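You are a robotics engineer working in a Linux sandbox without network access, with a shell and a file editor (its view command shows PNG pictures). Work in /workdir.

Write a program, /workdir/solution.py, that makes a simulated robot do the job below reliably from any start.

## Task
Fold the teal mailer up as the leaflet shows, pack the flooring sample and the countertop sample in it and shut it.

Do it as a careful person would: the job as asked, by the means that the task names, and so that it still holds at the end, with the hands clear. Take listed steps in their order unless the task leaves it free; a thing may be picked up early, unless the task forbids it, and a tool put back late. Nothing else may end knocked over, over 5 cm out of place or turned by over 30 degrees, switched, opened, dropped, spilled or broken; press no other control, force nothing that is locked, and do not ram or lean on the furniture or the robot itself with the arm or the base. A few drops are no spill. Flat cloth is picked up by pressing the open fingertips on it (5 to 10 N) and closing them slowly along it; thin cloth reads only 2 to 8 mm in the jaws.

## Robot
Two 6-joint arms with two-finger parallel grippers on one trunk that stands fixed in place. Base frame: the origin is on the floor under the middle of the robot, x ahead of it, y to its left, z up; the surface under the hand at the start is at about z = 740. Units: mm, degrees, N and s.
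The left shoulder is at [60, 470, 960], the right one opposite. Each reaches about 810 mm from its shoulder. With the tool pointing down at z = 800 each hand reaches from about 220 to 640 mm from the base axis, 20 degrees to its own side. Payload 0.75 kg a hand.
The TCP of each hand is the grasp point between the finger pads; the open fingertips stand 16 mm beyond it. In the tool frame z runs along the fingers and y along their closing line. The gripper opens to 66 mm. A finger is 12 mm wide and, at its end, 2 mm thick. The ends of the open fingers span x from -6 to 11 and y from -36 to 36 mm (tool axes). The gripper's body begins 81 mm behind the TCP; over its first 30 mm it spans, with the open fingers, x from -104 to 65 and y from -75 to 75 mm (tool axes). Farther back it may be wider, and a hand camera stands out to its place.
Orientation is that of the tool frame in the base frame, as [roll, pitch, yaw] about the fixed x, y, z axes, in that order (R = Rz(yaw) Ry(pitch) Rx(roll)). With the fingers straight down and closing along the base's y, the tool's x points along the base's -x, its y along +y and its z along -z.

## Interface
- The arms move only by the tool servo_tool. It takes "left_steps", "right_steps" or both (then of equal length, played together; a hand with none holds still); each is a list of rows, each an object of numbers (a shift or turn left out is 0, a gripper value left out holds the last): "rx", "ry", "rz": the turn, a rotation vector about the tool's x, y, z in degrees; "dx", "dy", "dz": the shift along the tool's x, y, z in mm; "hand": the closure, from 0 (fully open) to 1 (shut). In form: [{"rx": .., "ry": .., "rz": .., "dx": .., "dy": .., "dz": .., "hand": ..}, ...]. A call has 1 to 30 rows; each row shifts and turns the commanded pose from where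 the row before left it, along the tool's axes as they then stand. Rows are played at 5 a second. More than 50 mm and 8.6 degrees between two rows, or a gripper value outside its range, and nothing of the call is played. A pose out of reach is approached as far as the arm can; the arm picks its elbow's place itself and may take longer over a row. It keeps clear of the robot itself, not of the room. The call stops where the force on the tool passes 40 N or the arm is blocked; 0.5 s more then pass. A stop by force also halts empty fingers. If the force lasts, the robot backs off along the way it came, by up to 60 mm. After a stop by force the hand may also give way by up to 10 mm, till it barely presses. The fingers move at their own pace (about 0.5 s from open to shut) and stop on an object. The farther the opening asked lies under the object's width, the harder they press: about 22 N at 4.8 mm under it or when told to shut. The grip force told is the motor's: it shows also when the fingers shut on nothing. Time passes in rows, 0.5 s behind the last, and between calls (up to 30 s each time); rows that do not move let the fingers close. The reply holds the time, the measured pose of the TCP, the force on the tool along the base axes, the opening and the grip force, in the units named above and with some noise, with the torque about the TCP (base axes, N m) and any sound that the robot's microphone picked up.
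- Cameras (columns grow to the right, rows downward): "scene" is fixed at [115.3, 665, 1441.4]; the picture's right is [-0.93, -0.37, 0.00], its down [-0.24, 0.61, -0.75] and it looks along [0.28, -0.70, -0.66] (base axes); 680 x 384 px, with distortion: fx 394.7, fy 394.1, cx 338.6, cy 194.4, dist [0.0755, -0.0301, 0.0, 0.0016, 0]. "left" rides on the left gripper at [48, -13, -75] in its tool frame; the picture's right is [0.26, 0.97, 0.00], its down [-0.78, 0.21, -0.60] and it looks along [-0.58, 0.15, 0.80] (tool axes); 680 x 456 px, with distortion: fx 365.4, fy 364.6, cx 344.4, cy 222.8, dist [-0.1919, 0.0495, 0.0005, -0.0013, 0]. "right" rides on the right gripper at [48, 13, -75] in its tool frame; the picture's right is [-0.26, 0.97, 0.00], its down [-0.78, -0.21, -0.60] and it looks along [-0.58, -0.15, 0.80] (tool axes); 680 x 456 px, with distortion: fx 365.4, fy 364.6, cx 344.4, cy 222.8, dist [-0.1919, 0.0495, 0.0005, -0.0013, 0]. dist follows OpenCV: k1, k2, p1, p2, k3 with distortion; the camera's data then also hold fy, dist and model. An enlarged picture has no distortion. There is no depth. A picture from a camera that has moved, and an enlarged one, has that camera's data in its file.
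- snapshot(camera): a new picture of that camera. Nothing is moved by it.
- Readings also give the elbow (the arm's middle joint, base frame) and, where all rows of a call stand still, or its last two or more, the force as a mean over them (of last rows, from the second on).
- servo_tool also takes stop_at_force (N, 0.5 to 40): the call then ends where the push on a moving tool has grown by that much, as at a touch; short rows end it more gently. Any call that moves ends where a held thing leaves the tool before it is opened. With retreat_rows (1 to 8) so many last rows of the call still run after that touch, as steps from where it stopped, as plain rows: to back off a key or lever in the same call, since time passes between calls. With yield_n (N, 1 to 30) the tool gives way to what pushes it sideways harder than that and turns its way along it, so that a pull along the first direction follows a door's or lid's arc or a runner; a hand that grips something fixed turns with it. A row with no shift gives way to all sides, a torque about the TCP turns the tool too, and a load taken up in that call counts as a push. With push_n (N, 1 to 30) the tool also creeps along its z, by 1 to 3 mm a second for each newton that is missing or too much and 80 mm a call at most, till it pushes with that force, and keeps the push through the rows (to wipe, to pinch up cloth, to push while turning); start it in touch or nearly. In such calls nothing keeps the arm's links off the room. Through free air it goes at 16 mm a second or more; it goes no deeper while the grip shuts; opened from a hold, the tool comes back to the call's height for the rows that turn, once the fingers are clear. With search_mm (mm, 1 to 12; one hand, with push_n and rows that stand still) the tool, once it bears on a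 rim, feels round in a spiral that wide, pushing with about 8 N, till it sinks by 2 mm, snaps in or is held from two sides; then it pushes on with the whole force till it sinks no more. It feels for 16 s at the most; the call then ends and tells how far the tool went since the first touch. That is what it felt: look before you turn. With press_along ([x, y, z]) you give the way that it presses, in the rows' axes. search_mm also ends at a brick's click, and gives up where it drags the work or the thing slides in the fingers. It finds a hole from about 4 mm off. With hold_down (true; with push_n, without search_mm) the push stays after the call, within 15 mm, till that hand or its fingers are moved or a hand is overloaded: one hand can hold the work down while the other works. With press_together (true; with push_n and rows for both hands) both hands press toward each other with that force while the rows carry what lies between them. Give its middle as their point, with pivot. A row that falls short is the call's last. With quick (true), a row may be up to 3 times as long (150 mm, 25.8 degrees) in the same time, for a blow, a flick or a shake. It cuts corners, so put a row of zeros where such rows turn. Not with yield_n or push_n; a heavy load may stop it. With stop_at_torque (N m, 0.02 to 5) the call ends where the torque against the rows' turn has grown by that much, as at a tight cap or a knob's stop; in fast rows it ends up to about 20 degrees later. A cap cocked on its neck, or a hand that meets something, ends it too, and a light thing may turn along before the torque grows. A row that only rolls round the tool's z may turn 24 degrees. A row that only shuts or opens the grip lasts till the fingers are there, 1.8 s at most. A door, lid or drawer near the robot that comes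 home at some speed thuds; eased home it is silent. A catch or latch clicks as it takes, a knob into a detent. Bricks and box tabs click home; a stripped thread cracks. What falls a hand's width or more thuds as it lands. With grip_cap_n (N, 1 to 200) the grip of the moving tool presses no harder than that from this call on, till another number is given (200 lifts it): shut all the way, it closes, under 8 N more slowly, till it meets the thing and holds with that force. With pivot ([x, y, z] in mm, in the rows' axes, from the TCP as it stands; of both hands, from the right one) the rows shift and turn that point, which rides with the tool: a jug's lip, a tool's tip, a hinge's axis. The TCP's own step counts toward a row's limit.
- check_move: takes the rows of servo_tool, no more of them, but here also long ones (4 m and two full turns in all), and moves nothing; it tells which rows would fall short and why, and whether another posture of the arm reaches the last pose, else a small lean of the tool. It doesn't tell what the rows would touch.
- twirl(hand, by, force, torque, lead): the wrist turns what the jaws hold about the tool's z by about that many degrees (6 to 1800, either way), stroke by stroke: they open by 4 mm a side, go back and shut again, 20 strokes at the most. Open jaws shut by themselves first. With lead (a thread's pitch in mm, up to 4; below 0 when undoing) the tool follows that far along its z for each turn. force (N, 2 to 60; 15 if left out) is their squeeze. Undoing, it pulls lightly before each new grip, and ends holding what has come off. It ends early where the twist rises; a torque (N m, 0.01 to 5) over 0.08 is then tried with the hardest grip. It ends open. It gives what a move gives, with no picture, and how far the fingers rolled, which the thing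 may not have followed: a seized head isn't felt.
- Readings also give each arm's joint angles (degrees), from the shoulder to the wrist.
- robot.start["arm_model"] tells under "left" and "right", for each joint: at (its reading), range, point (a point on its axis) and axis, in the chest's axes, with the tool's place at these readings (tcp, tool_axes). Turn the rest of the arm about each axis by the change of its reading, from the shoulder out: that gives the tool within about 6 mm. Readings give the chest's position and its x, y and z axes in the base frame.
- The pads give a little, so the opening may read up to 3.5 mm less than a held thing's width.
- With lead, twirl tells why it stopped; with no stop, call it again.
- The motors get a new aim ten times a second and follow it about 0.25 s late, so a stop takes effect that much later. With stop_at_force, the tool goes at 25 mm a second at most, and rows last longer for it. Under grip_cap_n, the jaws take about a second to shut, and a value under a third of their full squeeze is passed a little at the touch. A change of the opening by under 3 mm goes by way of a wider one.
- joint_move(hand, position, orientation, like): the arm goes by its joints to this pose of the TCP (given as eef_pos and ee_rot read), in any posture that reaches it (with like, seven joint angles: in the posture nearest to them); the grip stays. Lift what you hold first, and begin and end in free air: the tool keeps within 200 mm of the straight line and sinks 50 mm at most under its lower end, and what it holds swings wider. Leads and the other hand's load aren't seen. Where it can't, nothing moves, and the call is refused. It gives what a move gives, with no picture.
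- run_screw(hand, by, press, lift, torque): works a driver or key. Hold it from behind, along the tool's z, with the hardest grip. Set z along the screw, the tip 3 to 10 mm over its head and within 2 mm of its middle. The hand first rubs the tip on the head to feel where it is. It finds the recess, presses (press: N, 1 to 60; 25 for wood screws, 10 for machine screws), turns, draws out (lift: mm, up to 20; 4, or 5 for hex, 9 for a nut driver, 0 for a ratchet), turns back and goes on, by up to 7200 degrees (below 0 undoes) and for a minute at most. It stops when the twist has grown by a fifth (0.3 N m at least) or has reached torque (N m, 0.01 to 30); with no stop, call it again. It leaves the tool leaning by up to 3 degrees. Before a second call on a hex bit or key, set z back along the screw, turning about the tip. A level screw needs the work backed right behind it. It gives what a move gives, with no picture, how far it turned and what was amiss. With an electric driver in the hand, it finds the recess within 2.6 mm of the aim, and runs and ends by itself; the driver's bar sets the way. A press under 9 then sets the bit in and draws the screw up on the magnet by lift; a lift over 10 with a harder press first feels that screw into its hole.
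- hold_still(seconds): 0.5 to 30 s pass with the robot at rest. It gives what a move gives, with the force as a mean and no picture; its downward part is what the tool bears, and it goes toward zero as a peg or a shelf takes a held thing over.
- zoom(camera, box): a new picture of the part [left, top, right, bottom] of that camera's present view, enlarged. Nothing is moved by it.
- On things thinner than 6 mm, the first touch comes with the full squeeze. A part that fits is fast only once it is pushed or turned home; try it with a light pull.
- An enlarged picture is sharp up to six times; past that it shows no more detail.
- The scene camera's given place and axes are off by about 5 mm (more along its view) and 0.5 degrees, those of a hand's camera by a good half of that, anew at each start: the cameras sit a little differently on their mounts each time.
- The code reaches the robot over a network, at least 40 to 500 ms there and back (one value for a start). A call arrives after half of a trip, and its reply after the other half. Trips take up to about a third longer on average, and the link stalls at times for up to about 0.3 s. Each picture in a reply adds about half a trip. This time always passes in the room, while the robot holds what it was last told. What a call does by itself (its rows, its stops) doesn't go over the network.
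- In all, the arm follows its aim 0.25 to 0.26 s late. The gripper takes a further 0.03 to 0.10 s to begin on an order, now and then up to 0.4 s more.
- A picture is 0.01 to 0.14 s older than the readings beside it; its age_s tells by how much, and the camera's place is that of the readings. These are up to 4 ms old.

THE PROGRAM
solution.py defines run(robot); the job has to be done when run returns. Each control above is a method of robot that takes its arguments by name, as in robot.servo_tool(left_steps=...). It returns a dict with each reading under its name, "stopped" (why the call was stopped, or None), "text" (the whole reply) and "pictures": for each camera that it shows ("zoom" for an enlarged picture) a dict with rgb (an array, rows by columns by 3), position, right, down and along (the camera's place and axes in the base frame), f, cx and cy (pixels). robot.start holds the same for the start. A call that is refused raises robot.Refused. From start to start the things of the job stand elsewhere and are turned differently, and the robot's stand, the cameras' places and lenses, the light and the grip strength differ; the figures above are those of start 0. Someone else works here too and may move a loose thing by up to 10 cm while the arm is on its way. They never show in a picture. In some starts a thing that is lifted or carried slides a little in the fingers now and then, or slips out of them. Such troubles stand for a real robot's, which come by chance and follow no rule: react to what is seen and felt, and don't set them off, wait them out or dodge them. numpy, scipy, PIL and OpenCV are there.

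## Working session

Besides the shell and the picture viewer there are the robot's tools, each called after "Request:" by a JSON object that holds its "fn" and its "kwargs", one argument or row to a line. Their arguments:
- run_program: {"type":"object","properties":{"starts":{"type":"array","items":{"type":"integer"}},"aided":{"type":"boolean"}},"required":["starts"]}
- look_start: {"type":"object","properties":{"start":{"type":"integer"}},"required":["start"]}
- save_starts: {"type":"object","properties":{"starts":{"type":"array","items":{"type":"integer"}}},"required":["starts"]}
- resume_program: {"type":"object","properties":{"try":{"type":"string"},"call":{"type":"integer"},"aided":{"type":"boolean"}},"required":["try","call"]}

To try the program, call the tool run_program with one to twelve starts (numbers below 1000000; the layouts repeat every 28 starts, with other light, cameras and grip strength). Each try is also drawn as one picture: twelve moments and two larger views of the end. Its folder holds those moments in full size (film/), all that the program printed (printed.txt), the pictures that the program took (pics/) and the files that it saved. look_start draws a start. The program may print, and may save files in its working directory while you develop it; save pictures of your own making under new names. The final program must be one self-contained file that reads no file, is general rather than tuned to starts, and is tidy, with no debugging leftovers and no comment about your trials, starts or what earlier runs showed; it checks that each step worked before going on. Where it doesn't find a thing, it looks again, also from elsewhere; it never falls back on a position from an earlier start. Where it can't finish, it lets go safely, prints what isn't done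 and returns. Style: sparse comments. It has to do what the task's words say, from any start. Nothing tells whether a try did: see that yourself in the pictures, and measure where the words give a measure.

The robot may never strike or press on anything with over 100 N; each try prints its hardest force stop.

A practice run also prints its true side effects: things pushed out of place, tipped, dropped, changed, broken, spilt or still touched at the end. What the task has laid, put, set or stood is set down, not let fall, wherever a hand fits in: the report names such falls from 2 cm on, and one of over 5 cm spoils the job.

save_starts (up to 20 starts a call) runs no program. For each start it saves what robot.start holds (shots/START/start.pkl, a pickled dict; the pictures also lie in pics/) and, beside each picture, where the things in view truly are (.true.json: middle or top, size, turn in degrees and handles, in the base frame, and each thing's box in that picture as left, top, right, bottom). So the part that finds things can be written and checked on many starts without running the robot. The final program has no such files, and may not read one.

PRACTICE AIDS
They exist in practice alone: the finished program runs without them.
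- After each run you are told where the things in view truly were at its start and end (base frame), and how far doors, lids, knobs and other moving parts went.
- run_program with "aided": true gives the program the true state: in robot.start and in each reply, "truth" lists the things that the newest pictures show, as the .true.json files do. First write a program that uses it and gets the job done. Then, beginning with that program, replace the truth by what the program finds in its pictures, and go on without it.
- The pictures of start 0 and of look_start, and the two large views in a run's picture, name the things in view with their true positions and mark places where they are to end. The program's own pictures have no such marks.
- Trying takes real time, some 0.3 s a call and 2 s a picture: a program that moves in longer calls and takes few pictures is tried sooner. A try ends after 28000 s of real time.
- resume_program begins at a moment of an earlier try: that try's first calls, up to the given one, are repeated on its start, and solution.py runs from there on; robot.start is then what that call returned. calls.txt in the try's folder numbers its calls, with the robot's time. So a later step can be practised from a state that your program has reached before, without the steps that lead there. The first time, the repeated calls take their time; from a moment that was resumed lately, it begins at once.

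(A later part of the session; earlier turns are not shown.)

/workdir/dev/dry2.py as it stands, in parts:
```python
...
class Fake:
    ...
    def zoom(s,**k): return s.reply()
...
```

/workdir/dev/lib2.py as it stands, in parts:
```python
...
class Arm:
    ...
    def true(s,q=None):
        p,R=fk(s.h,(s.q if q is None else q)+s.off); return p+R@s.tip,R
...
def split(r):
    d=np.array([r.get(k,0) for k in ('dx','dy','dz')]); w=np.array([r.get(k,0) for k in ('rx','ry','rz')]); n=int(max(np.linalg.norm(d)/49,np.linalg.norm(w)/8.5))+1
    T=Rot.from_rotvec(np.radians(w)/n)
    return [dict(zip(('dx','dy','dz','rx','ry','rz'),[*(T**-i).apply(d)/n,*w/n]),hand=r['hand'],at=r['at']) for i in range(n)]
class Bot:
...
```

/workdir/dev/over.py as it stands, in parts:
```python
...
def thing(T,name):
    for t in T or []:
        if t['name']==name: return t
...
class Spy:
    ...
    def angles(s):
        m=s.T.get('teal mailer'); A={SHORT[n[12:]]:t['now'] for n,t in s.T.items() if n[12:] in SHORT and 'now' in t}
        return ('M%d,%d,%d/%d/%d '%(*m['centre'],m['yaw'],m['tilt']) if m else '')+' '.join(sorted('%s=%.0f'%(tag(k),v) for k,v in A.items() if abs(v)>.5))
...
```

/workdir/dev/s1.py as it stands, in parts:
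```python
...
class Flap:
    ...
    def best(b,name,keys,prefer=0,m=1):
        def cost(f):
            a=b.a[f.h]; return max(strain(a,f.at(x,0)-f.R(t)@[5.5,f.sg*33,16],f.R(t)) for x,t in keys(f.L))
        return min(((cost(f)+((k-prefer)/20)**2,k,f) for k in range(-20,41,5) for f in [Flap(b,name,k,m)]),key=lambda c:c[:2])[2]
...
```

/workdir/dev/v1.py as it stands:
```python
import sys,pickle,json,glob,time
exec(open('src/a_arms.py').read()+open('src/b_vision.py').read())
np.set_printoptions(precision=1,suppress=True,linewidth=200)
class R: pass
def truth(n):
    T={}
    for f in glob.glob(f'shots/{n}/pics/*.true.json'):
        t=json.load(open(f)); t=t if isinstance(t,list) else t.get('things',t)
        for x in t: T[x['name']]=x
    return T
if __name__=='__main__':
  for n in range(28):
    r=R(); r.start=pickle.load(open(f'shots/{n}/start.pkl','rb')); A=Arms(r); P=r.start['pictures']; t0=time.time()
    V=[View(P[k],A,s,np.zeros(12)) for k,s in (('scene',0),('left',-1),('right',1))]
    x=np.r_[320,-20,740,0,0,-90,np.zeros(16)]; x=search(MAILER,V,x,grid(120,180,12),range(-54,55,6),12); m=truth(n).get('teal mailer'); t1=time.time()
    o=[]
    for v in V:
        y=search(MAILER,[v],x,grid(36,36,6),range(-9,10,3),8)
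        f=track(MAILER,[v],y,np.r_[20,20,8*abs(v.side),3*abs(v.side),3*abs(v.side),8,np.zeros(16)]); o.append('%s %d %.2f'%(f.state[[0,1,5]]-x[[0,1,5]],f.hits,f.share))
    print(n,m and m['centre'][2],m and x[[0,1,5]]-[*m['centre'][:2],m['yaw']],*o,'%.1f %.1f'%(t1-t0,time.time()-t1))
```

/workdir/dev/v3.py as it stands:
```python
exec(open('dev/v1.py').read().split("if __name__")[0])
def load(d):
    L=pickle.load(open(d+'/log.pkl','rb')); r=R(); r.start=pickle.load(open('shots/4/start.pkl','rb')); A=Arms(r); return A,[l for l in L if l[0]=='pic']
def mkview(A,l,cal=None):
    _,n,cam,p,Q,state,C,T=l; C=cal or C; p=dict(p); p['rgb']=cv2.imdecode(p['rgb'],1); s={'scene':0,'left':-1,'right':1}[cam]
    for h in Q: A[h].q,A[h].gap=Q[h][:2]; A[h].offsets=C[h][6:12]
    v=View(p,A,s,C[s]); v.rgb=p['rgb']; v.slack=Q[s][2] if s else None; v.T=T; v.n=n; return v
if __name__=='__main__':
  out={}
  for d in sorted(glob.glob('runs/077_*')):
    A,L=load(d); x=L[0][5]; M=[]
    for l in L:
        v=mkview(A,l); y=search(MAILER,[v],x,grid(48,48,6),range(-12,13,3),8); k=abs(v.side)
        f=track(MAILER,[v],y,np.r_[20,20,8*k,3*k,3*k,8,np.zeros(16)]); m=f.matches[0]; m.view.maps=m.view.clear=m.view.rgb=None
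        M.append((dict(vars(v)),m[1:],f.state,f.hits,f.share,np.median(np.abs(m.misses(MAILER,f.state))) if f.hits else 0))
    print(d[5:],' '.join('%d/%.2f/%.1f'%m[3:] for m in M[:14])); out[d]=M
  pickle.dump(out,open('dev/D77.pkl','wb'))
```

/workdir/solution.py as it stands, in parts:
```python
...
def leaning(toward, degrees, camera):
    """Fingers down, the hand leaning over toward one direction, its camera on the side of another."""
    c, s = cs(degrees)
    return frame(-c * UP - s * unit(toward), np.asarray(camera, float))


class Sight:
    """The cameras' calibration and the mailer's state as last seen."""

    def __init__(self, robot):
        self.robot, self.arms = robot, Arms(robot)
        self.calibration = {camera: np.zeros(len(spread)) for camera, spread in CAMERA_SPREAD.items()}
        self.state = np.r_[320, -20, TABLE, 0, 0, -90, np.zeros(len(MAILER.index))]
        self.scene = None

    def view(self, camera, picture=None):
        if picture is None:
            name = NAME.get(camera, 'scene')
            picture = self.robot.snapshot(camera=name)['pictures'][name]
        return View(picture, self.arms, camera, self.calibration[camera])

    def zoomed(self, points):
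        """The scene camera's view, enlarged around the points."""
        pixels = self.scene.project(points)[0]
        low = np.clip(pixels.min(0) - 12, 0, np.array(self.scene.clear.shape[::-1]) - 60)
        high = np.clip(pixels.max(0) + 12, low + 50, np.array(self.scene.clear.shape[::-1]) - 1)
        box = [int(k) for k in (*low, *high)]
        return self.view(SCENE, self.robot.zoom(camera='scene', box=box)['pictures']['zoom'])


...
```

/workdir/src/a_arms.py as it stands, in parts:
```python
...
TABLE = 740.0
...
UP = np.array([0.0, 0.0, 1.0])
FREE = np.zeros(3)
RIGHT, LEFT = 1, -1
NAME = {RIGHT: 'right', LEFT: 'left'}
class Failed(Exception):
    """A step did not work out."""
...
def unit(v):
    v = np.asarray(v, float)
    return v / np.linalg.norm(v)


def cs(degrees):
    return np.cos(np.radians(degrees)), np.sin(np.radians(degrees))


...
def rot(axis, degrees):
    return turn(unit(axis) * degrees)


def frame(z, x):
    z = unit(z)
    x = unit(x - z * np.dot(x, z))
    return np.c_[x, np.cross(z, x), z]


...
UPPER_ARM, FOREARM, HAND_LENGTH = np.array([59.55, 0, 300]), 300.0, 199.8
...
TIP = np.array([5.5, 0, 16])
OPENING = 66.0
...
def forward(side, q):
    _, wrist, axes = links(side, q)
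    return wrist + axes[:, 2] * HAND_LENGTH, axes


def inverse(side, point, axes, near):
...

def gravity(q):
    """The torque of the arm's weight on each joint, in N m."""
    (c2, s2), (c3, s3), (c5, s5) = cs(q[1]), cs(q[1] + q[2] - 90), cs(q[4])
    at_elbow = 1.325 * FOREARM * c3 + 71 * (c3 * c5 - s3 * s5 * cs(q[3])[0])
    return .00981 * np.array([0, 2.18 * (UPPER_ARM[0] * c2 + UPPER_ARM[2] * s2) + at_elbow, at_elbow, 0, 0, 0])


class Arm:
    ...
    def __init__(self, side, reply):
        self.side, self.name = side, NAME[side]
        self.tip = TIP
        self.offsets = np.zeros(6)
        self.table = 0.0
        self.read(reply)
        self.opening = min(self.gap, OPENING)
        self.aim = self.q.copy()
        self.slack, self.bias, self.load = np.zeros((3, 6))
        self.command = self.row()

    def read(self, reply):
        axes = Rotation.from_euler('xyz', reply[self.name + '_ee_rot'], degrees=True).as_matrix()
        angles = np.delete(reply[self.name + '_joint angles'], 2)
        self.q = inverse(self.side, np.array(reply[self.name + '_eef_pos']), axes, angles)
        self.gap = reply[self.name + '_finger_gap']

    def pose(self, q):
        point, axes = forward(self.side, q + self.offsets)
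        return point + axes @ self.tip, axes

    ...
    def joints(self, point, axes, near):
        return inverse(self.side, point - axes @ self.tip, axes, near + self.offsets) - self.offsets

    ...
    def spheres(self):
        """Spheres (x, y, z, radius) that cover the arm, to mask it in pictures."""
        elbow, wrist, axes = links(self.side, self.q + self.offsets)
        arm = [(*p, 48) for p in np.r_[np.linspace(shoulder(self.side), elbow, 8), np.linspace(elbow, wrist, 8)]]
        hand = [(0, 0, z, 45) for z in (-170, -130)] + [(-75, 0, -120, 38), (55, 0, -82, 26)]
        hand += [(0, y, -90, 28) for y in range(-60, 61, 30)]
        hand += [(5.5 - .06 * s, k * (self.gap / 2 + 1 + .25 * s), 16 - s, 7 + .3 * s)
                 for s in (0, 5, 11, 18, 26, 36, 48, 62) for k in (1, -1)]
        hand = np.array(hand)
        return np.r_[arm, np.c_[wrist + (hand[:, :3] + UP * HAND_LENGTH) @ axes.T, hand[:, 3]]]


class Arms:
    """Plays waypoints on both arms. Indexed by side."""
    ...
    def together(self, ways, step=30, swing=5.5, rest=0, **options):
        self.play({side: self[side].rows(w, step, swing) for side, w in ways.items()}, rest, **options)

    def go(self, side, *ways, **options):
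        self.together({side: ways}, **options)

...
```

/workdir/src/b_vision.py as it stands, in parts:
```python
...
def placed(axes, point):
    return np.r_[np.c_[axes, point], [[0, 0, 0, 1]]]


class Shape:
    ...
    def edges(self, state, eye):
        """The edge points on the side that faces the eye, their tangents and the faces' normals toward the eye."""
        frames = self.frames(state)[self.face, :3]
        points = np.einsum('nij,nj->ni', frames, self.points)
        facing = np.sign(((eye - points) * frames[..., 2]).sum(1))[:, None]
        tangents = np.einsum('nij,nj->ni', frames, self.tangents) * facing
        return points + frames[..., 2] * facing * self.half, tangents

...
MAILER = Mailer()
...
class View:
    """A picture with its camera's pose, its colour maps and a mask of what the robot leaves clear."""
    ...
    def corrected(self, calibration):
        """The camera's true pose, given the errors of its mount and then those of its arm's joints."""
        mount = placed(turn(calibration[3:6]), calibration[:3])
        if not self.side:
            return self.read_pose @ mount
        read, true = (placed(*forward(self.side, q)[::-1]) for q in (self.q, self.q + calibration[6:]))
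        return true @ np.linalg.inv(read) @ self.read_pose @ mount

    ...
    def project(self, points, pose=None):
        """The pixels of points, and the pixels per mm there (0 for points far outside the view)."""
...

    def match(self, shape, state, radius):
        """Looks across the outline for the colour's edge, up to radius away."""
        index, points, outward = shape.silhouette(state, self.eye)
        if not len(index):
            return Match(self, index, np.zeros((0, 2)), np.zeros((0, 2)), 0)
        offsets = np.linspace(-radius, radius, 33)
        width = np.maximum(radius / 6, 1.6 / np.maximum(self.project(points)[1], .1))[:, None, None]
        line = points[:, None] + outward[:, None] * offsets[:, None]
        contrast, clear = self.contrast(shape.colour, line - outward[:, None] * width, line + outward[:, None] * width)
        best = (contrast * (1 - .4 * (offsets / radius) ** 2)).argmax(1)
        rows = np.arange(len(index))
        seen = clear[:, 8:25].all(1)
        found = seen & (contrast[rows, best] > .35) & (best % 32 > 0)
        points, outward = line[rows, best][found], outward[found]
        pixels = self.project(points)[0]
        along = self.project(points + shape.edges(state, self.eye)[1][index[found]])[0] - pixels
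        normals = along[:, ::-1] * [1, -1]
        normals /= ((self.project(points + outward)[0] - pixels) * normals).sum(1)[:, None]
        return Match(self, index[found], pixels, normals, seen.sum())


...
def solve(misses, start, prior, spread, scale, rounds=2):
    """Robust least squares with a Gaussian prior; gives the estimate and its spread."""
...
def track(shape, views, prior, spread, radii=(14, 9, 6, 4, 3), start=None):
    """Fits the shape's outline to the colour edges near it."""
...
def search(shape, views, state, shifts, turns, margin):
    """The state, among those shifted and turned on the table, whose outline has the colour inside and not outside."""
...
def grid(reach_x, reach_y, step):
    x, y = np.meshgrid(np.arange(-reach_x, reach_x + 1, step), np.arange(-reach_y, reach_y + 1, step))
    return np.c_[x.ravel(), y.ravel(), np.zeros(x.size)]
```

View /workdir/dev/t.png

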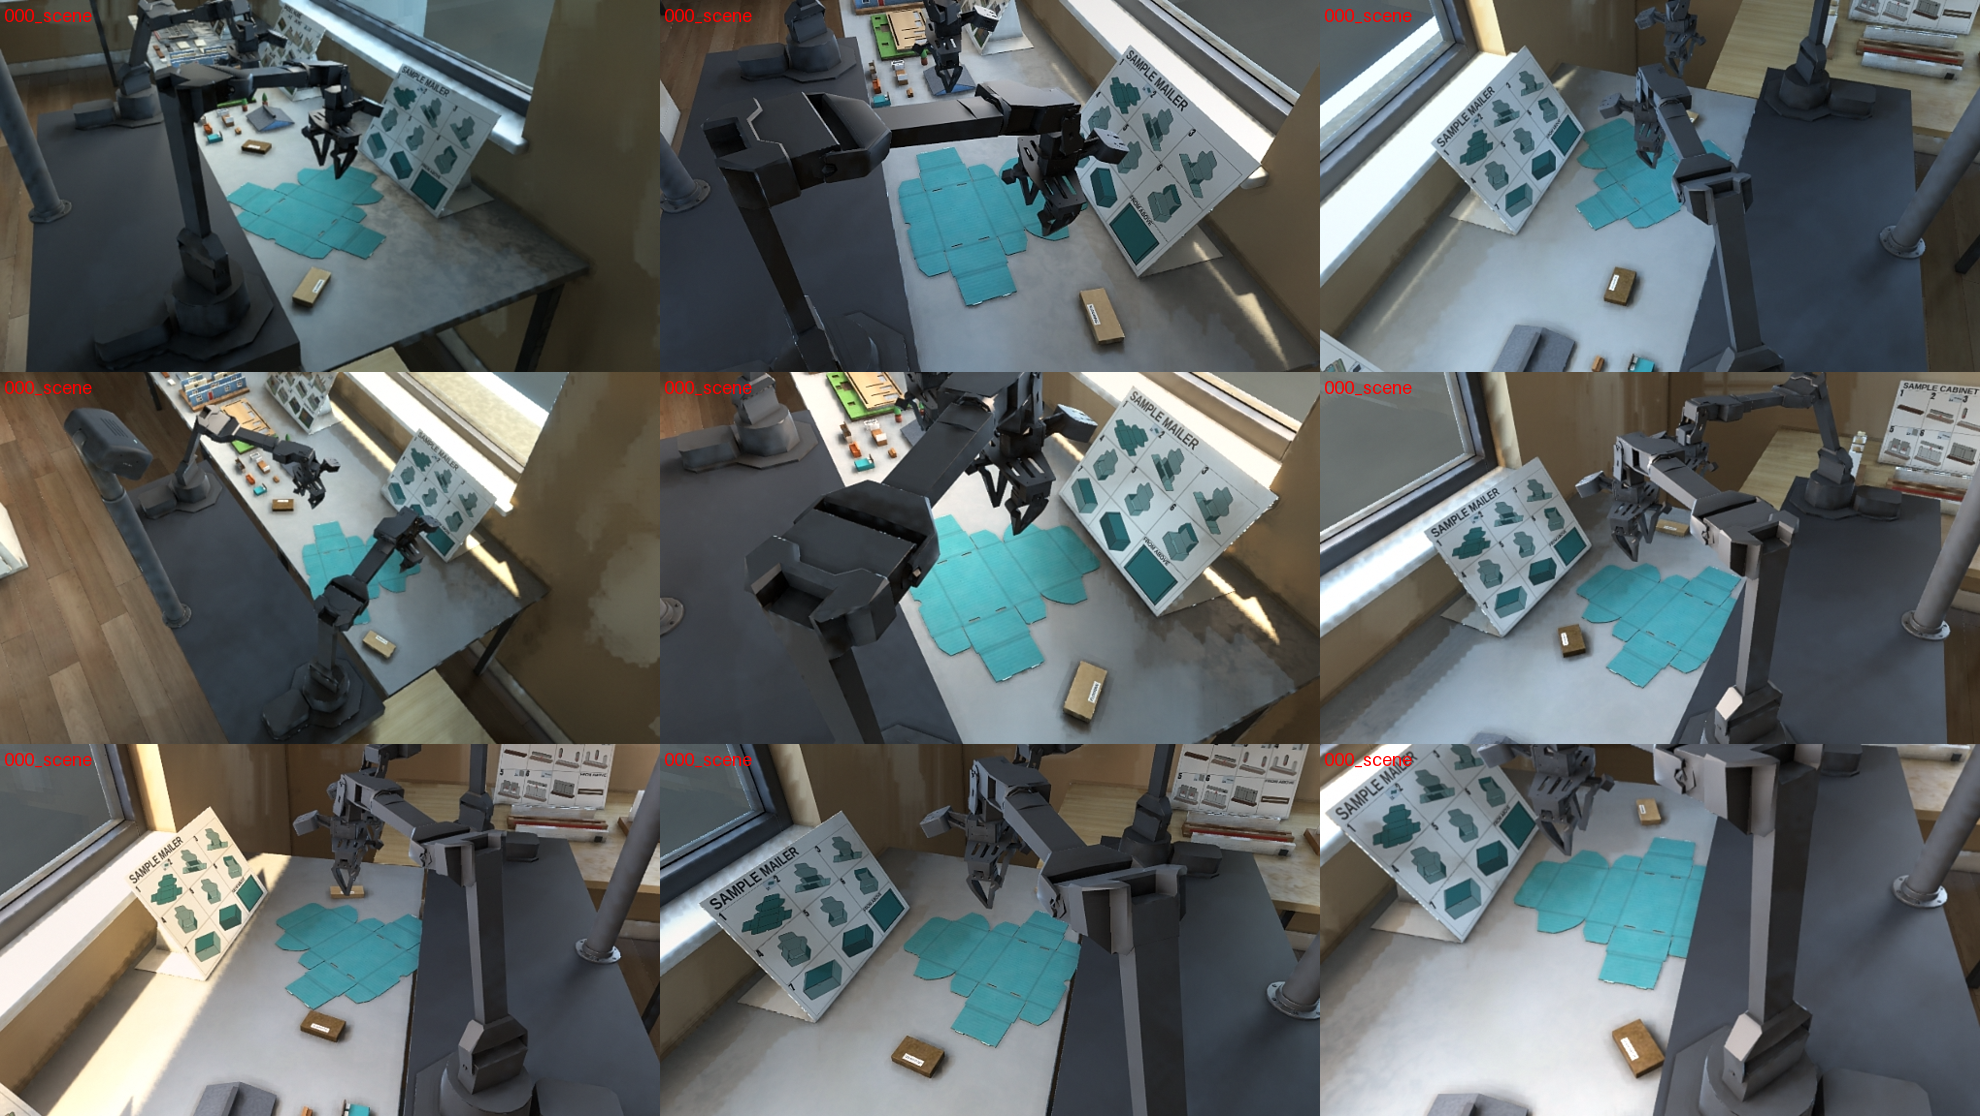

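```bash
cd /workdir && cat > dev/v6.py <<'E'
exec(open('dev/v1.py').read().split("if __name__")[0]); exec(open('src/c_sight.py').read())
CAL=pickle.load(open('dev/CAL.pkl','rb')); D=pickle.load(open('dev/D77.pkl','rb'))
out=[]
for d,x in CAL.items():
    T=D[d][0][0]['T']['teal mailer']; g=rot(UP,T['yaw']-x[5]); c=np.array([*T['centre'][:2],740]); st=pickle.load(open('shots/%s/start.pkl'%d.split('start')[1],'rb')); o=[]
    for s,cal in ((-1,x[12:45]),(1,x[45:78])):
        e=[]
        for p in ((330,-s*100,760),(330,-s*300,760),(450,-s*100,760),(380,-s*200,1020)):
            q=inverse(s,np.array(p,float),np.diag([-1.,1,-1]),np.array([40,30,70,0,60,40.])); P=forward(s,q+cal[6:12])[0]+cal[30:33]
            e.append(c+g@(P-x[:3])-p)
        out.append(e); o+=[e[0],e[3]]
    print(d[5:],x[[0,1,5]]-[*T['centre'][:2],T['yaw']],*o)
print(np.sqrt((np.array(out)**2).mean(0)))
E
python3 dev/v6.py
```

```text
077_start10 [1.4 0.1 0.4] [ 1.4 -1.1 -1.1] [ 3.  -1.1 -0.6] [ 0.6 -0.7 -2. ] [-2.2  1.  -1. ]
077_start17 [-2.7 -5.2  0.6] [ 2.2 -1.6  0.6] [ 3.2 -2.3 -0.2] [  7.1 -10.   -0.6] [ 4.9 -8.1 -2.1]
077_start19 [-4.2  0.1 -0.4] [-1.5 -5.4 -0.4] [-0.8 -2.3  0.1] [ 3.2 -7.3  1.3] [ 2.1 -2.3  2.1]
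077_start26 [-2.8  2.4 -0.5] [ 0.4  1.1 -0.6] [1.6 1.5 0.2] [ 3.3 -4.3  1.1] [ 0.9 -1.5  1. ]
077_start4 [ 1.3 -0.7 -0.2] [ 0.7 -7.  -1.4] [ 1.6 -3.6 -0.4] [ 2.9 -3.8 -1.7] [ 2.8 -2.1 -1.6]
077_start5 [12.2 -0.4 -0.2] [-3.1 -5.5  1.5] [-6.4 -5.7  2.6] [-5.2 12.2 -0. ] [-3.3 10.8  0.4]
077_start6 [-3.8  2.5 -0.1] [ 3.   7.6 -0.5] [ 0.7  5.1 -0.4] [-0.2  2.7 -0.9] [ 1.7  3.1 -0.3]
077_start9 [-2.6 -1.6 -0.2] [0.2 0.8 4.1] [-5.2 -1.3  3.3] [ 1.5 -2.9 -1.9] [ 0.2 -2.4 -1.6]
[[2.9 5.7 1.5]
 [1.6 4.  1.3]
 [2.2 4.8 1.8]
 [3.1 4.3 1.5]]
```

```bash
cd /workdir && python3 - <<'E'
import re
s=open('src/a_arms.py').read()
s=s.replace("""        self.offsets = np.zeros(6)
        self.table = 0.0
""","""        self.offsets, self.shift = np.zeros(6), np.zeros(3)
""")
s=s.replace("return point + axes @ self.tip, axes","return point + self.shift + axes @ self.tip, axes")
s=s.replace("inverse(self.side, point - axes @ self.tip, axes,","inverse(self.side, point - self.shift - axes @ self.tip, axes,")
s=s.replace("return np.r_[arm, np.c_[wrist + (hand[:, :3] + UP * HAND_LENGTH) @ axes.T, hand[:, 3]]]","return np.r_[arm, np.c_[wrist + (hand[:, :3] + UP * HAND_LENGTH) @ axes.T, hand[:, 3]]] + [*self.shift, 0]")
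s=s.replace('''def gravity(q):''','''def base_shift(side, offsets, error):
    """How far an arm's base is off, given its joints' offsets and its tool's error over the middle of the table."""
    q = np.array([54, 45, 75, 0, 60, 54.0])
    return error + forward(side, q)[0] - forward(side, q + offsets)[0]


def gravity(q):''')
open('src/a_arms.py','w').write(s)
s=open('src/b_vision.py').read()
s=s.replace("""        read, true = (placed(*forward(self.side, q)[::-1]) for q in (self.q, self.q + calibration[6:]))
        return true @""","""        read, true = (placed(*forward(self.side, q)[::-1]) for q in (self.q, self.q + calibration[6:12]))
        true[:3, 3] += base_shift(self.side, calibration[6:12], calibration[12:])
        return true @""")
s=s.replace('''    def match(self, shape, state, radius):''','''    def overlap(self, shape, state):
        """The area of the shape's picture that has its colour, less the area that has not, in square mm."""
        pixels, scale = self.project(shape.edges(state, self.eye)[0])
        mask = np.zeros(self.clear.shape, np.uint8)
        for face in range(len(shape.outlines)):
            cv2.fillPoly(mask, [np.round(8 * pixels[shape.face == face]).astype(np.int32)], 1, shift=3)
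        return (mask * self.clear * (2 * self.maps[shape.colour] - 1)).sum() / max(scale.mean(), .3) ** 2

    def match(self, shape, state, radius):''')
open('src/b_vision.py','w').write(s)
E
cat > src/c_sight.py <<'E'


# ---------------------------------------------------------------- keeping track of things

SCENE = 0
AHEAD = np.array([1.0, 0, 0])
# How far off a camera's mount (mm, degrees), an arm's joints (degrees) and its tool (mm) may be.
ERRORS = {SCENE: np.array([5, 5, 9, .5, .5, .5]),
          **dict.fromkeys(NAME, np.array([3, 3, 3, .35, .35, .35, 1.5, 1.5, 1.5, 3, 3, 3, 3, 5, 2]))}
# Poses that calibrate a hand: its place, the way it leans, by how much, and the side of its camera.
# Directions are (ahead, outward, up).
TOUR = (((-50, 70, 60), (0, 1), 0, (0, 1)), ((10, 60, 160), (0, 1), 15, (-1, 0)),
        ((50, 130, 60), (0, 1), 0, (-1, 0)), ((70, 80, 90), (-1, 0), 25, (-1, 0)),
        ((60, 170, 80), (.5, 1), 45, (-1, 0)), ((70, 90, 140), (.3, 1), 60, (-1, 0)),
        ((40, 90, 140), (0, 1), 20, (-1, 0)), ((0, 30, 110), (0, 1), 28, (-.2, -1)),
        ((20, 100, 130), (0, 1), 10, (1, 1)), ((150, 80, 130), (0, 1), 25, (1, 0)))


def outward(side):
    return np.array([0.0, -side, 0])


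def sided(side, ahead, out, up=0):
    return ahead * AHEAD + out * outward(side) + up * UP


def leaning(toward, degrees, camera):
    """Fingers down, the hand leaning over toward one direction, its camera on the side of another."""
    c, s = cs(degrees)
    return frame(-c * UP - s * unit(toward), np.asarray(camera, float))


def bent(state, angles):
    state = state.copy()
    for crease, angle in angles.items():
        state[MAILER.index[crease]] = angle
    return state


def anywhere(crease, expected, low, high):
    """Guesses for the angle of a crease, the expected one first."""
    return [{crease: angle} for angle in (expected, *range(low, high + 1, 10))]


class Sight:
    """The cameras' calibration and the mailer's state as last seen."""

    def __init__(self, robot):
        self.robot, self.arms = robot, Arms(robot)
        self.calibration = {camera: np.zeros(len(spread)) for camera, spread in ERRORS.items()}
        self.state = np.r_[320, -20, TABLE, 0, 0, -90, np.zeros(len(MAILER.index))]
        self.scene = self.view(SCENE)

    def angle(self, crease):
        return self.state[MAILER.index[crease]]

    def view(self, camera):
        name = NAME.get(camera, 'scene')
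        return View(self.robot.snapshot(camera=name)['pictures'][name], self.arms, camera, self.calibration[camera])

    def zoomed(self, shape, state):
        """The scene camera's view, enlarged around a thing."""
        pixels = self.scene.project(shape.edges(state, self.scene.eye)[0])[0]
        size = np.array(self.scene.clear.shape[::-1])
        low = np.clip(pixels.min(0) - 16, 0, size - 70)
        box = [int(k) for k in (*low, *np.clip(pixels.max(0) + 16, low + 60, size - 1))]
        picture = self.robot.zoom(camera='scene', box=box)['pictures']['zoom']
        return View(picture, self.arms, SCENE, self.calibration[SCENE])

    def rest(self, *sides, out=260, ahead=320):
        """Takes hands to the sides, from where their cameras see the mailer."""
        for side in sides:
            self.arms[side].tip = TIP
        self.arms.together({side: [(sided(side, ahead, out, TABLE + 170), leaning(AHEAD, 0, outward(side)), OPENING, FREE)]
                            for side in sides}, swing=7, rest=1)

    def outline(self, view):
        """The flat blank's outline in the view of a camera that is not yet calibrated."""
        state = search(MAILER, [view], self.state, grid(48, 48, 6), range(-12, 13, 3), 8)
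        loose = abs(view.side)
        return track(MAILER, [view], state, np.r_[20, 20, 8 * loose, 3 * loose, 3 * loose, 8, np.zeros(len(state) - 6)])

    def find_blank(self):
        for out, ahead in ((260, 320), (180, 420), (340, 280)):
            self.rest(LEFT, RIGHT, out=out, ahead=ahead)
            views = [self.view(camera) for camera in ERRORS]
            self.state[[0, 1, 5]] = 320, -20, -90
            self.state = search(MAILER, views, self.state, grid(156, 228, 12), range(-66, 67, 6), 12)
            if sum(fit.hits > 60 and fit.share > .7 for fit in map(self.outline, views)) > 1:
                return
        raise Failed('the mailer was not found')

    def tour(self):
        """Views of the blank from many postures of both arms, or None if it was moved meanwhile."""
        middle = np.r_[np.clip(self.state[:2], (290, -50), (340, 50)), TABLE]
        views = [self.zoomed(MAILER, self.state), self.view(LEFT), self.view(RIGHT)]
        for side in NAME:
            for place, toward, degrees, camera in TOUR:
                axes = leaning(sided(side, *toward), degrees, sided(side, *camera))
                self.arms.go(side, (middle + sided(side, *place), axes), swing=7, rest=2)
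                views.append(self.view(side))
            self.rest(side)
        views.append(self.zoomed(MAILER, self.state))
        first, last = self.outline(views[0]), self.outline(views[-1])
        return views if np.abs(first.state - last.state).max() < 2.5 else None

    def adjust(self, matches, scales):
        """Finds the cameras' and arms' errors, with the blank's place, that explain all the outlines seen."""
        cuts = np.cumsum([6, *map(len, ERRORS.values())])[:-1]

        def misses(x):
            place, *errors = np.split(x, cuts)
            state, errors = np.r_[place, self.state[6:]], dict(zip(ERRORS, errors))
            return np.concatenate([m.misses(MAILER, state, m.view.corrected(errors[m.view.side])) for m in matches])

        spread = np.concatenate([(30, 30, 0, 0, 0, 10), *ERRORS.values()])
        x = np.concatenate([self.state[:6], *self.calibration.values()])
        prior = x * (np.arange(len(x)) < 6)
        for scale in scales:
            x = solve(misses, x, prior, spread, scale, 1)[0]
        self.state[:6], *errors = np.split(x, cuts)
        self.calibration = dict(zip(ERRORS, errors))
        return np.median(np.abs(misses(x)))

    def calibrate(self):
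        for _ in range(3):
            self.find_blank()
            views = self.tour()
            if views is None:
                continue
            self.adjust([fit.matches[0] for fit in map(self.outline, views) if fit.share > .7], (30, 10, 3, 1.5))
            for view in (*views, self.scene):
                view.pose = view.corrected(self.calibration[view.side])
            if self.adjust([view.match(MAILER, self.state, 4) for view in views], (1, 1)) < 1.2:
                break
        else:
            raise Failed('the cameras could not be calibrated on the mailer')
        for side in NAME:
            arm, errors = self.arms[side], self.calibration[side]
            arm.offsets, arm.shift = errors[6:12], base_shift(side, errors[6:12], errors[12:])

    def fit(self, views, state, guesses):
        """Picks the best of each list of guesses at creases, then fits the mailer's outline."""
        spread = np.r_[8, 8, .7, 1.2, 1.2, 3, np.where(state[6:] == 0, .5, 4)]
        for _ in range(2 if guesses else 1):
            for options in guesses:
                states = [bent(state, option) for option in options]
                scores = np.array([sum(view.overlap(MAILER, s) for view in views) for s in states])
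                scores[0] += 150
                state = states[scores.argmax()]
                spread = bent(spread, dict.fromkeys(options[0], 10))
            state[2:5] = TABLE, 0, 0
            fit = track(MAILER, views, state, spread)
            state = fit.state
        return fit

    def look(self, *guesses):
        """Brings the mailer's state up to date; tells how far it lay from where it was thought to be."""
        for _ in range(2):
            views = [self.zoomed(MAILER, self.state), self.view(LEFT), self.view(RIGHT)]
            fit = self.fit(views, self.state.copy(), guesses)
            if fit.share < .75:
                moved = search(MAILER, views, fit.state, grid(120, 120, 8), range(-35, 36, 5), 9)
                fit = max(fit, self.fit(views, moved, guesses), key=lambda f: f.hits)
            if fit.share > .5 and fit.hits > 40:
                shift, self.state = np.linalg.norm((fit.state - self.state)[[0, 1, 5]] * (1, 1, 2)), fit.state
                return shift
        raise Failed('the mailer was lost from sight')

    def fit_sample(self, shape, views, state):
        return track(shape, views, state, np.array([8, 8, .5, 0, 0, 10]), (9, 6, 4, 3))

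    def find_sample(self, shape, side):
        """Looks for a sample on the table, on its own side first; gives its state."""
        for hand in (side, -side):
            views = [self.view(SCENE)]
            for place, toward, degrees, camera in (((370, 400, 220), (0, 1), 15, (0, -1)),
                                                   ((360, 330, 240), (1, 0), 25, (-1, 0)),
                                                   ((420, 300, 200), (0, 1), 10, (1, 1))):
                axes = leaning(sided(hand, *toward), degrees, sided(hand, *camera))
                self.arms.go(hand, (sided(hand, *place) + TABLE * UP, axes, OPENING), swing=7, rest=2)
                views.append(self.view(hand))
                state = search(shape, views, np.r_[sided(hand, 390, 290, TABLE), 0, 0, 0], grid(210, 270, 6), range(0, 180, 10), 6)
                fit = self.fit_sample(shape, views[1:], state)
                if fit.share > .75 and fit.hits > 30:
                    return fit.state
            self.rest(hand)
        raise Failed(f'the {shape.name} was not found')
E
cat > dev/v7.py <<'E'
# offline test of adjust() on run 077
exec(open('dev/v3.py').read().split("if __name__")[0]); exec(open('src/c_sight.py').read())
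for d in sorted(glob.glob('runs/077_*')):
    A,L=load(d); j=Sight.__new__(Sight); j.arms=A; j.calibration={c:np.zeros(len(s)) for c,s in ERRORS.items()}; j.state=L[0][5].copy(); t0=time.time()
    V=[mkview(A,l,j.calibration) for l in L]; F=[j.outline(v) for v in V]; t1=time.time()
    r0=j.adjust([f.matches[0] for f in F if f.share>.7],(30,10,3,1.5))
    for v in V: v.pose=v.corrected(j.calibration[v.side])
    r=j.adjust([v.match(MAILER,j.state,4) for v in V],(1,1)); T=V[0].T['teal mailer']; t2=time.time()
    o=[]
    for vs in ([V[-1],V[13],V[24]],[V[-1]],[V[13]],[V[24]]):
        f=j.fit(vs,j.state+np.r_[6,-5,0,0,0,2,np.zeros(16)],()); o.append('%s %d %.2f'%((f.state-j.state)[[0,1,2,5]],f.hits,f.share))
    print(d[5:],'%.2f %.2f'%(r0,r),j.state[[0,1,5]]-[*T['centre'][:2],T['yaw']],np.abs(F[0].state-F[-1].state).max().round(1),*o,'%.0f %.0f %.1f'%(t1-t0,t2-t1,time.time()-t2))
E
python3 dev/v7.py
```

```text
Traceback (most recent call last):
  File "/workdir/dev/v7.py", line 2, in <module>
    exec(open('dev/v3.py').read().split("if __name__")[0]); exec(open('src/c_sight.py').read())
    ~~~~^^^^^^^^^^^^^^^^^^^^^^^^^^^^^^^^^^^^^^^^^^^^^^^^^^
  File "<string>", line 1
    exec(open('dev/v1.py').read().split("
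                                        ^
SyntaxError: unterminated string literal (detected at line 1)
```

```bash
cd /workdir && cat > dev/base.py <<'E'
import sys,pickle,json,glob,time,os
exec(''.join(open('src/'+f).read() for f in sorted(os.listdir('src')) if f.endswith('.py')))
np.set_printoptions(precision=1,suppress=True,linewidth=200)
class R: pass
def load(d):
    L=pickle.load(open(d+'/log.pkl','rb')); r=R(); r.start=pickle.load(open('shots/4/start.pkl','rb')); A=Arms(r); return A,[l for l in L if l[0]=='pic']
def mkview(A,l,cal=None):
    _,n,cam,p,Q,state,C,T=l[:8]; C=cal or C; p=dict(p); p['rgb']=cv2.imdecode(p['rgb'],1); s={'scene':0,'left':-1,'right':1}[cam]
    for h in Q: A[h].q,A[h].gap=Q[h][:2]; A[h].offsets=C[h][6:12]; A[h].shift=base_shift(h,C[h][6:12],C[h][12:])
    v=View(p,A,s,C[s]); v.rgb=p['rgb']; v.T=T; v.n=n; return v
E
sed -i '2s/.*/exec(open("dev\/base.py").read())/' dev/v7.py; python3 dev/v7.py
```

```text
077_start10 0.50 0.49 [ 0.2 -0.1  0.6] 2.4 [-0.2  1.   0.2 -0.1] 475 0.97 [-0.   0.7 -0.1  0.1] 153 0.96 [-0.4  0.3  0.2 -0.2] 161 0.98 [-0.2  0.8 -0.2 -0.2] 165 0.99 13 15 3.4
077_start17 0.43 0.43 [-2.5  3.   0.8] 0.7 [ 0.  -1.3  0.2  0.1] 473 0.98 [ 0.2 -0.7  0.   0.1] 201 0.98 [ 0.2 -1.9  0.   0.1] 125 0.98 [ 0.  -1.6 -0.1  0.2] 147 0.99 14 16 3.7
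077_start19 0.65 0.63 [-1.1  6.  -0.2] 1.6 [-0.4 -0.3  0.1 -0. ] 388 0.94 [ 0.2 -0.3 -0.   0.1] 80 0.98 [-0.5 -1.1  0.  -0.1] 142 0.91 [-0.6 -0.1  0.1  0.1] 162 0.94 13 17 3.0
077_start26 0.52 0.47 [-2.2  2.5 -0.5] 0.5 [-0.1 -0.1  0.1  0. ] 367 0.99 [ 0.6 -0.3 -0.   0.3] 74 1.00 [-0.2 -0.8 -0.  -0.1] 139 0.97 [-0.   0.2 -0.  -0.1] 155 0.99 15 17 3.4
077_start4 0.52 0.50 [-1.9  2.8  0.2] 0.3 [-0.3  0.3  0.1 -0. ] 401 0.98 [-0.1  0.5  0.1 -0. ] 100 1.00 [-0.2 -0.3 -0.  -0.1] 148 0.97 [-0.3  0.8 -0.2  0.1] 151 0.97 12 16 2.7
077_start5 0.37 0.40 [ 5.1 -2.4 -0.4] 0.3 [-0.3 -0.3 -0.1  0. ] 501 0.97 [-0.1  0.1  0.2 -0. ] 208 0.96 [-0.1 -0.8 -0.   0.1] 142 0.99 [-0.6  0.1 -0.1  0.2] 152 0.98 11 16 2.7
077_start6 0.55 0.50 [-1.8 -2.7 -0.2] 0.6 [-0.5  0.4 -0.   0.1] 405 0.97 [ 0.1 -1.4  0.   0. ] 130 0.98 [-0.5 -0.5 -0.1 -0. ] 143 0.98 [-0.4  1.2 -0.2  0. ] 137 0.99 14 16 3.6
077_start9 0.59 0.62 [-1.2  2.  -0.4] 1.1 [ 0.3 -0.3 -0.1  0.2] 430 0.99 [ 0.2 -0.9 -0.  -0. ] 153 0.98 [ 0.2 -1.1 -0.1  0.1] 128 0.98 [ 0.3  0.1 -0.2  0.3] 144 0.97 11 13 4.2
```

```bash
cd /workdir && sed -i 's/np.abs(first.state - last.state).max() < 2.5/np.abs(first.state - last.state).max() < 5/' src/c_sight.py && cat > dev/c5.py <<'E'
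exec(open('dev/lib2.py').read()+open('dev/s1.py').read())
class R: pass
r=R(); r.start=pickle.load(open('shots/4/start.pkl','rb')); b=Bot(r)
for name,c,yaw,m,tilt,lean in (('right back ear',(305,0),-90,1,8,0),('left back ear',(305,0),-90,1,8,0),('front wall',(340,15),-62,-1,12,15),('front wall',(333,15),-56,-1,12,15),('right inner wall',(312,0),-90,1,8,0),('right inner wall',(305,25),-75,1,8,0),('left inner wall',(305,25),-75,1,8,0)):
    b.c=np.array([*c,740.]); b.M=rot(UP,yaw); top=21 if 'front' in name else 30
    print(name,c,yaw,Flap.best(b,name,lambda L:[(L+8,6),(L-10,-top)],0,m).lean,Flap.best(b,name,lambda L:[(L+6,tilt),(12-L,tilt)],lean,-1 if lean else 1).lean)
E
python3 dev/c5.py; grep -h "^[0-9]* \(wall\|done\|carried\|calm\|alone\|firm\|lid\|eased\|wallgrip\|off\|free\|up\|over\|front\)" runs/060_start4/printed.txt runs/073_start4/printed.txt runs/074_start4/printed.txt | cut -c1-230 | head -40
```

```text
right back ear (305, 0) -90 15 0
left back ear (305, 0) -90 15 0
front wall (340, 15) -62 0 5
front wall (333, 15) -56 0 5
right inner wall (312, 0) -90 0 0
right inner wall (305, 25) -75 0 0
left inner wall (305, 25) -75 -5 -10
170 wall r tip (39.3 -57.4 39.6) e (0.5 -1.0 -0.3) F (0.1 -0.7 8.3) M304,25,742/-76/0 fw=89 lbe=102 lfe=101 rbe=102 rfe=100 riw=10 gap 1.7
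180 calm l tip (-91.3 19.2 41.5) e (-2.9 -1.2 0.8) F (-4.0 -2.1 11.1) M302,25,741/-75/0 bw=92 fw=90 lbe=89 lfe=101 rbe=102 rfe=100 gap 1.7
181 alone l tip (-91.2 19.3 41.5) e (-2.8 -1.1 0.8) F (-2.6 -1.0 9.8) M302,25,741/-75/0 bw=92 fw=90 lbe=90 lfe=101 rbe=102 rfe=100 gap 1.7
189 up r tip (169.7 -7.6 146.7) e (0.7 -2.6 -1.0) F (-0.7 0.2 -6.4) M300,31,741/-78/0 bw=92 fw=90 lbe=94 lfe=101 riw=27 rwt=-1
191 over r tip (113.6 -6.7 90.9) e (-1.8 -1.7 1.3) F (5.1 -5.6 0.7) M300,31,741/-78/0 bw=92 lbe=94 lfe=101 rbe=102 rfe=100 riw=27 row=14 rwt=-1 gap 42.0
192 over r tip (85.5 -6.9 78.9) e (-0.0 -1.9 0.4) F (4.7 -5.0 1.8) M300,31,741/-78/0 bw=92 lbe=94 lfe=101 rbe=102 rfe=100 riw=27 row=14 rwt=-1 gap 42.0
193 over r tip (74.8 -7.2 53.5) e (-0.7 -2.2 -1.1) F (5.1 -5.8 2.5) M300,30,741/-78/0 bw=92 fw=90 lbe=94 lfe=101 rbe=102 rfe=100 row=14 rwt=-1 gap 42.0
200 off r tip (91.4 -17.3 93.1) e (1.4 -1.2 -0.5) F (-0.4 -0.2 -5.3) M300,29,741/-78/0 bw=92 fw=90 lbe=93 lfe=101 rbe=102 rfe=87 row=14 gap 26.1
200 eased l tip (-91.1 25.5 44.2) e (-0.8 -0.0 -0.1) F (-2.9 -1.2 4.9) M303,26,741/-75/0 bw=89 lbe=89 lfe=101 rbe=102 rfe=100 riw=14 row=85 rwt=3 gap 2.2
216 wallgrip r tip (89.1 4.7 26.2) e (-0.1 -1.1 -0.8) F (-3.9 4.0 5.8) M306,26,741/-75/0 bw=89 lbe=88 lfe=101 rbe=90 rfe=90 riw=86 row=90 rwt=95 gap 9.3
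223 carried r tip (88.5 8.0 27.4) e (0.3 0.4 -0.6) F (8.0 -1.6 1.7) M307,-16,746/-105/3 bw=85 fw=90 l=-32 lbe=88 lfe=100 rbe=90 rfe=90 riw=86 row=90 rwt=95 tf=-1 gap 8.4
232 up l tip (-210.8 -10.4 108.7) e (-1.1 -2.4 -2.3) F (1.3 5.6 -4.2) M307,-17,747/-105/4 bw=85 fw=90 l=-32 liw=1 low=45 lwt=1 rbe=90 rfe=90 riw=86 row=90 rwt=95
234 over l tip (-116.7 -7.9 90.2) e (-1.5 0.1 -2.0) F (-4.5 -6.1 1.2) M307,-17,747/-105/4 bw=85 lbe=89 lfe=100 liw=3 low=84 lwt=3 rbe=90 rfe=90 riw=86 row=90 rwt=95 gap 41.5
245 free r tip (92.2 -8.2 115.2) e (-1.4 -1.4 -0.1) F (1.0 1.0 -5.3) M308,-20,741/-106/0 fw=90 lbe=90 lfe=90 liw=86 low=90 lwt=94 rbe=90 rfe=90 riw=86 row=90 rwt=94 gap 26.4
245 carried r tip (84.8 1.2 28.1) e (0.3 0.0 0.7) F (8.2 -5.5 0.8) M333,4,749/-89/2 bw=85 fw=90 lbe=90 lfe=90 liw=86 low=90 lwt=93 rbe=90 rfe=90 riw=86 row=90 rwt=95 gap 8.6
257 over r tip (0.5 3.3 87.9) e (0.5 -0.7 -2.1) F (-6.8 3.2 -2.9) M332,1,741/-90/0 bw=85 fw=90 l=-32 lbe=90 liw=86 low=90 lwt=93 rbe=90 rfe=90 riw=86 row=90 rwt=94 gap 47.2
268 over l tip (2.6 5.1 91.2) e (2.6 1.1 1.2) F (-9.3 -6.1 -0.5) M332,1,741/-90/0 bw=85 fw=90 l=-32 lbe=90 lfe=90 liw=86 low=90 lwt=93 rbe=90 riw=86 row=90 rwt=94 gap 50.9
277 off r tip (122.6 19.8 197.7) e (-0.8 1.0 -0.8) F (-3.5 5.4 -5.4) M340,-3,741/-90/0 bw=85 fw=90 l=-8 lwt=93 rbe=90 rfe=90 riw=86 row=90 rwt=94 tf=63 gap 40.0
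281 front l tip (-10.4 -57.7 42.9) e (-2.0 -1.6 -0.4) F (2.9 0.6 7.4) M342,-2,745/-91/3 bw=85 fw=89 lbe=90 lfe=90 liw=86 low=90 lwt=93 rfe=90 riw=86 row=90 rwt=94 gap 2.2
287 done r tip (144.7 59.3 154.8) e (-1.4 0.2 0.3) F (-4.0 6.0 -5.3) M342,-1,743/-90/1 bw=85 fw=88 lbe=90 lfe=90 liw=86 low=90 lwt=93 rfe=90 riw=86 rlwg=101 row=90 rwt=94
293 front r tip (8.4 -56.2 38.9) e (0.5 -1.3 0.1) F (1.1 -3.4 7.9) M345,-1,743/-90/1 bw=85 fw=88 lfe=90 liw=86 low=90 lwt=93 rbe=90 rfe=90 riw=86 rlwg=101 row=90 rwt=94 gap 1.9
299 done l tip (-145.7 59.4 155.8) e (0.4 0.3 1.3) F (3.9 6.1 -4.8) M345,-2,742/-91/0 bw=85 fw=87 lfe=90 liw=86 llwg=99 low=90 lwt=93 rbe=90 rfe=90 riw=86 row=90 rwt=94
```

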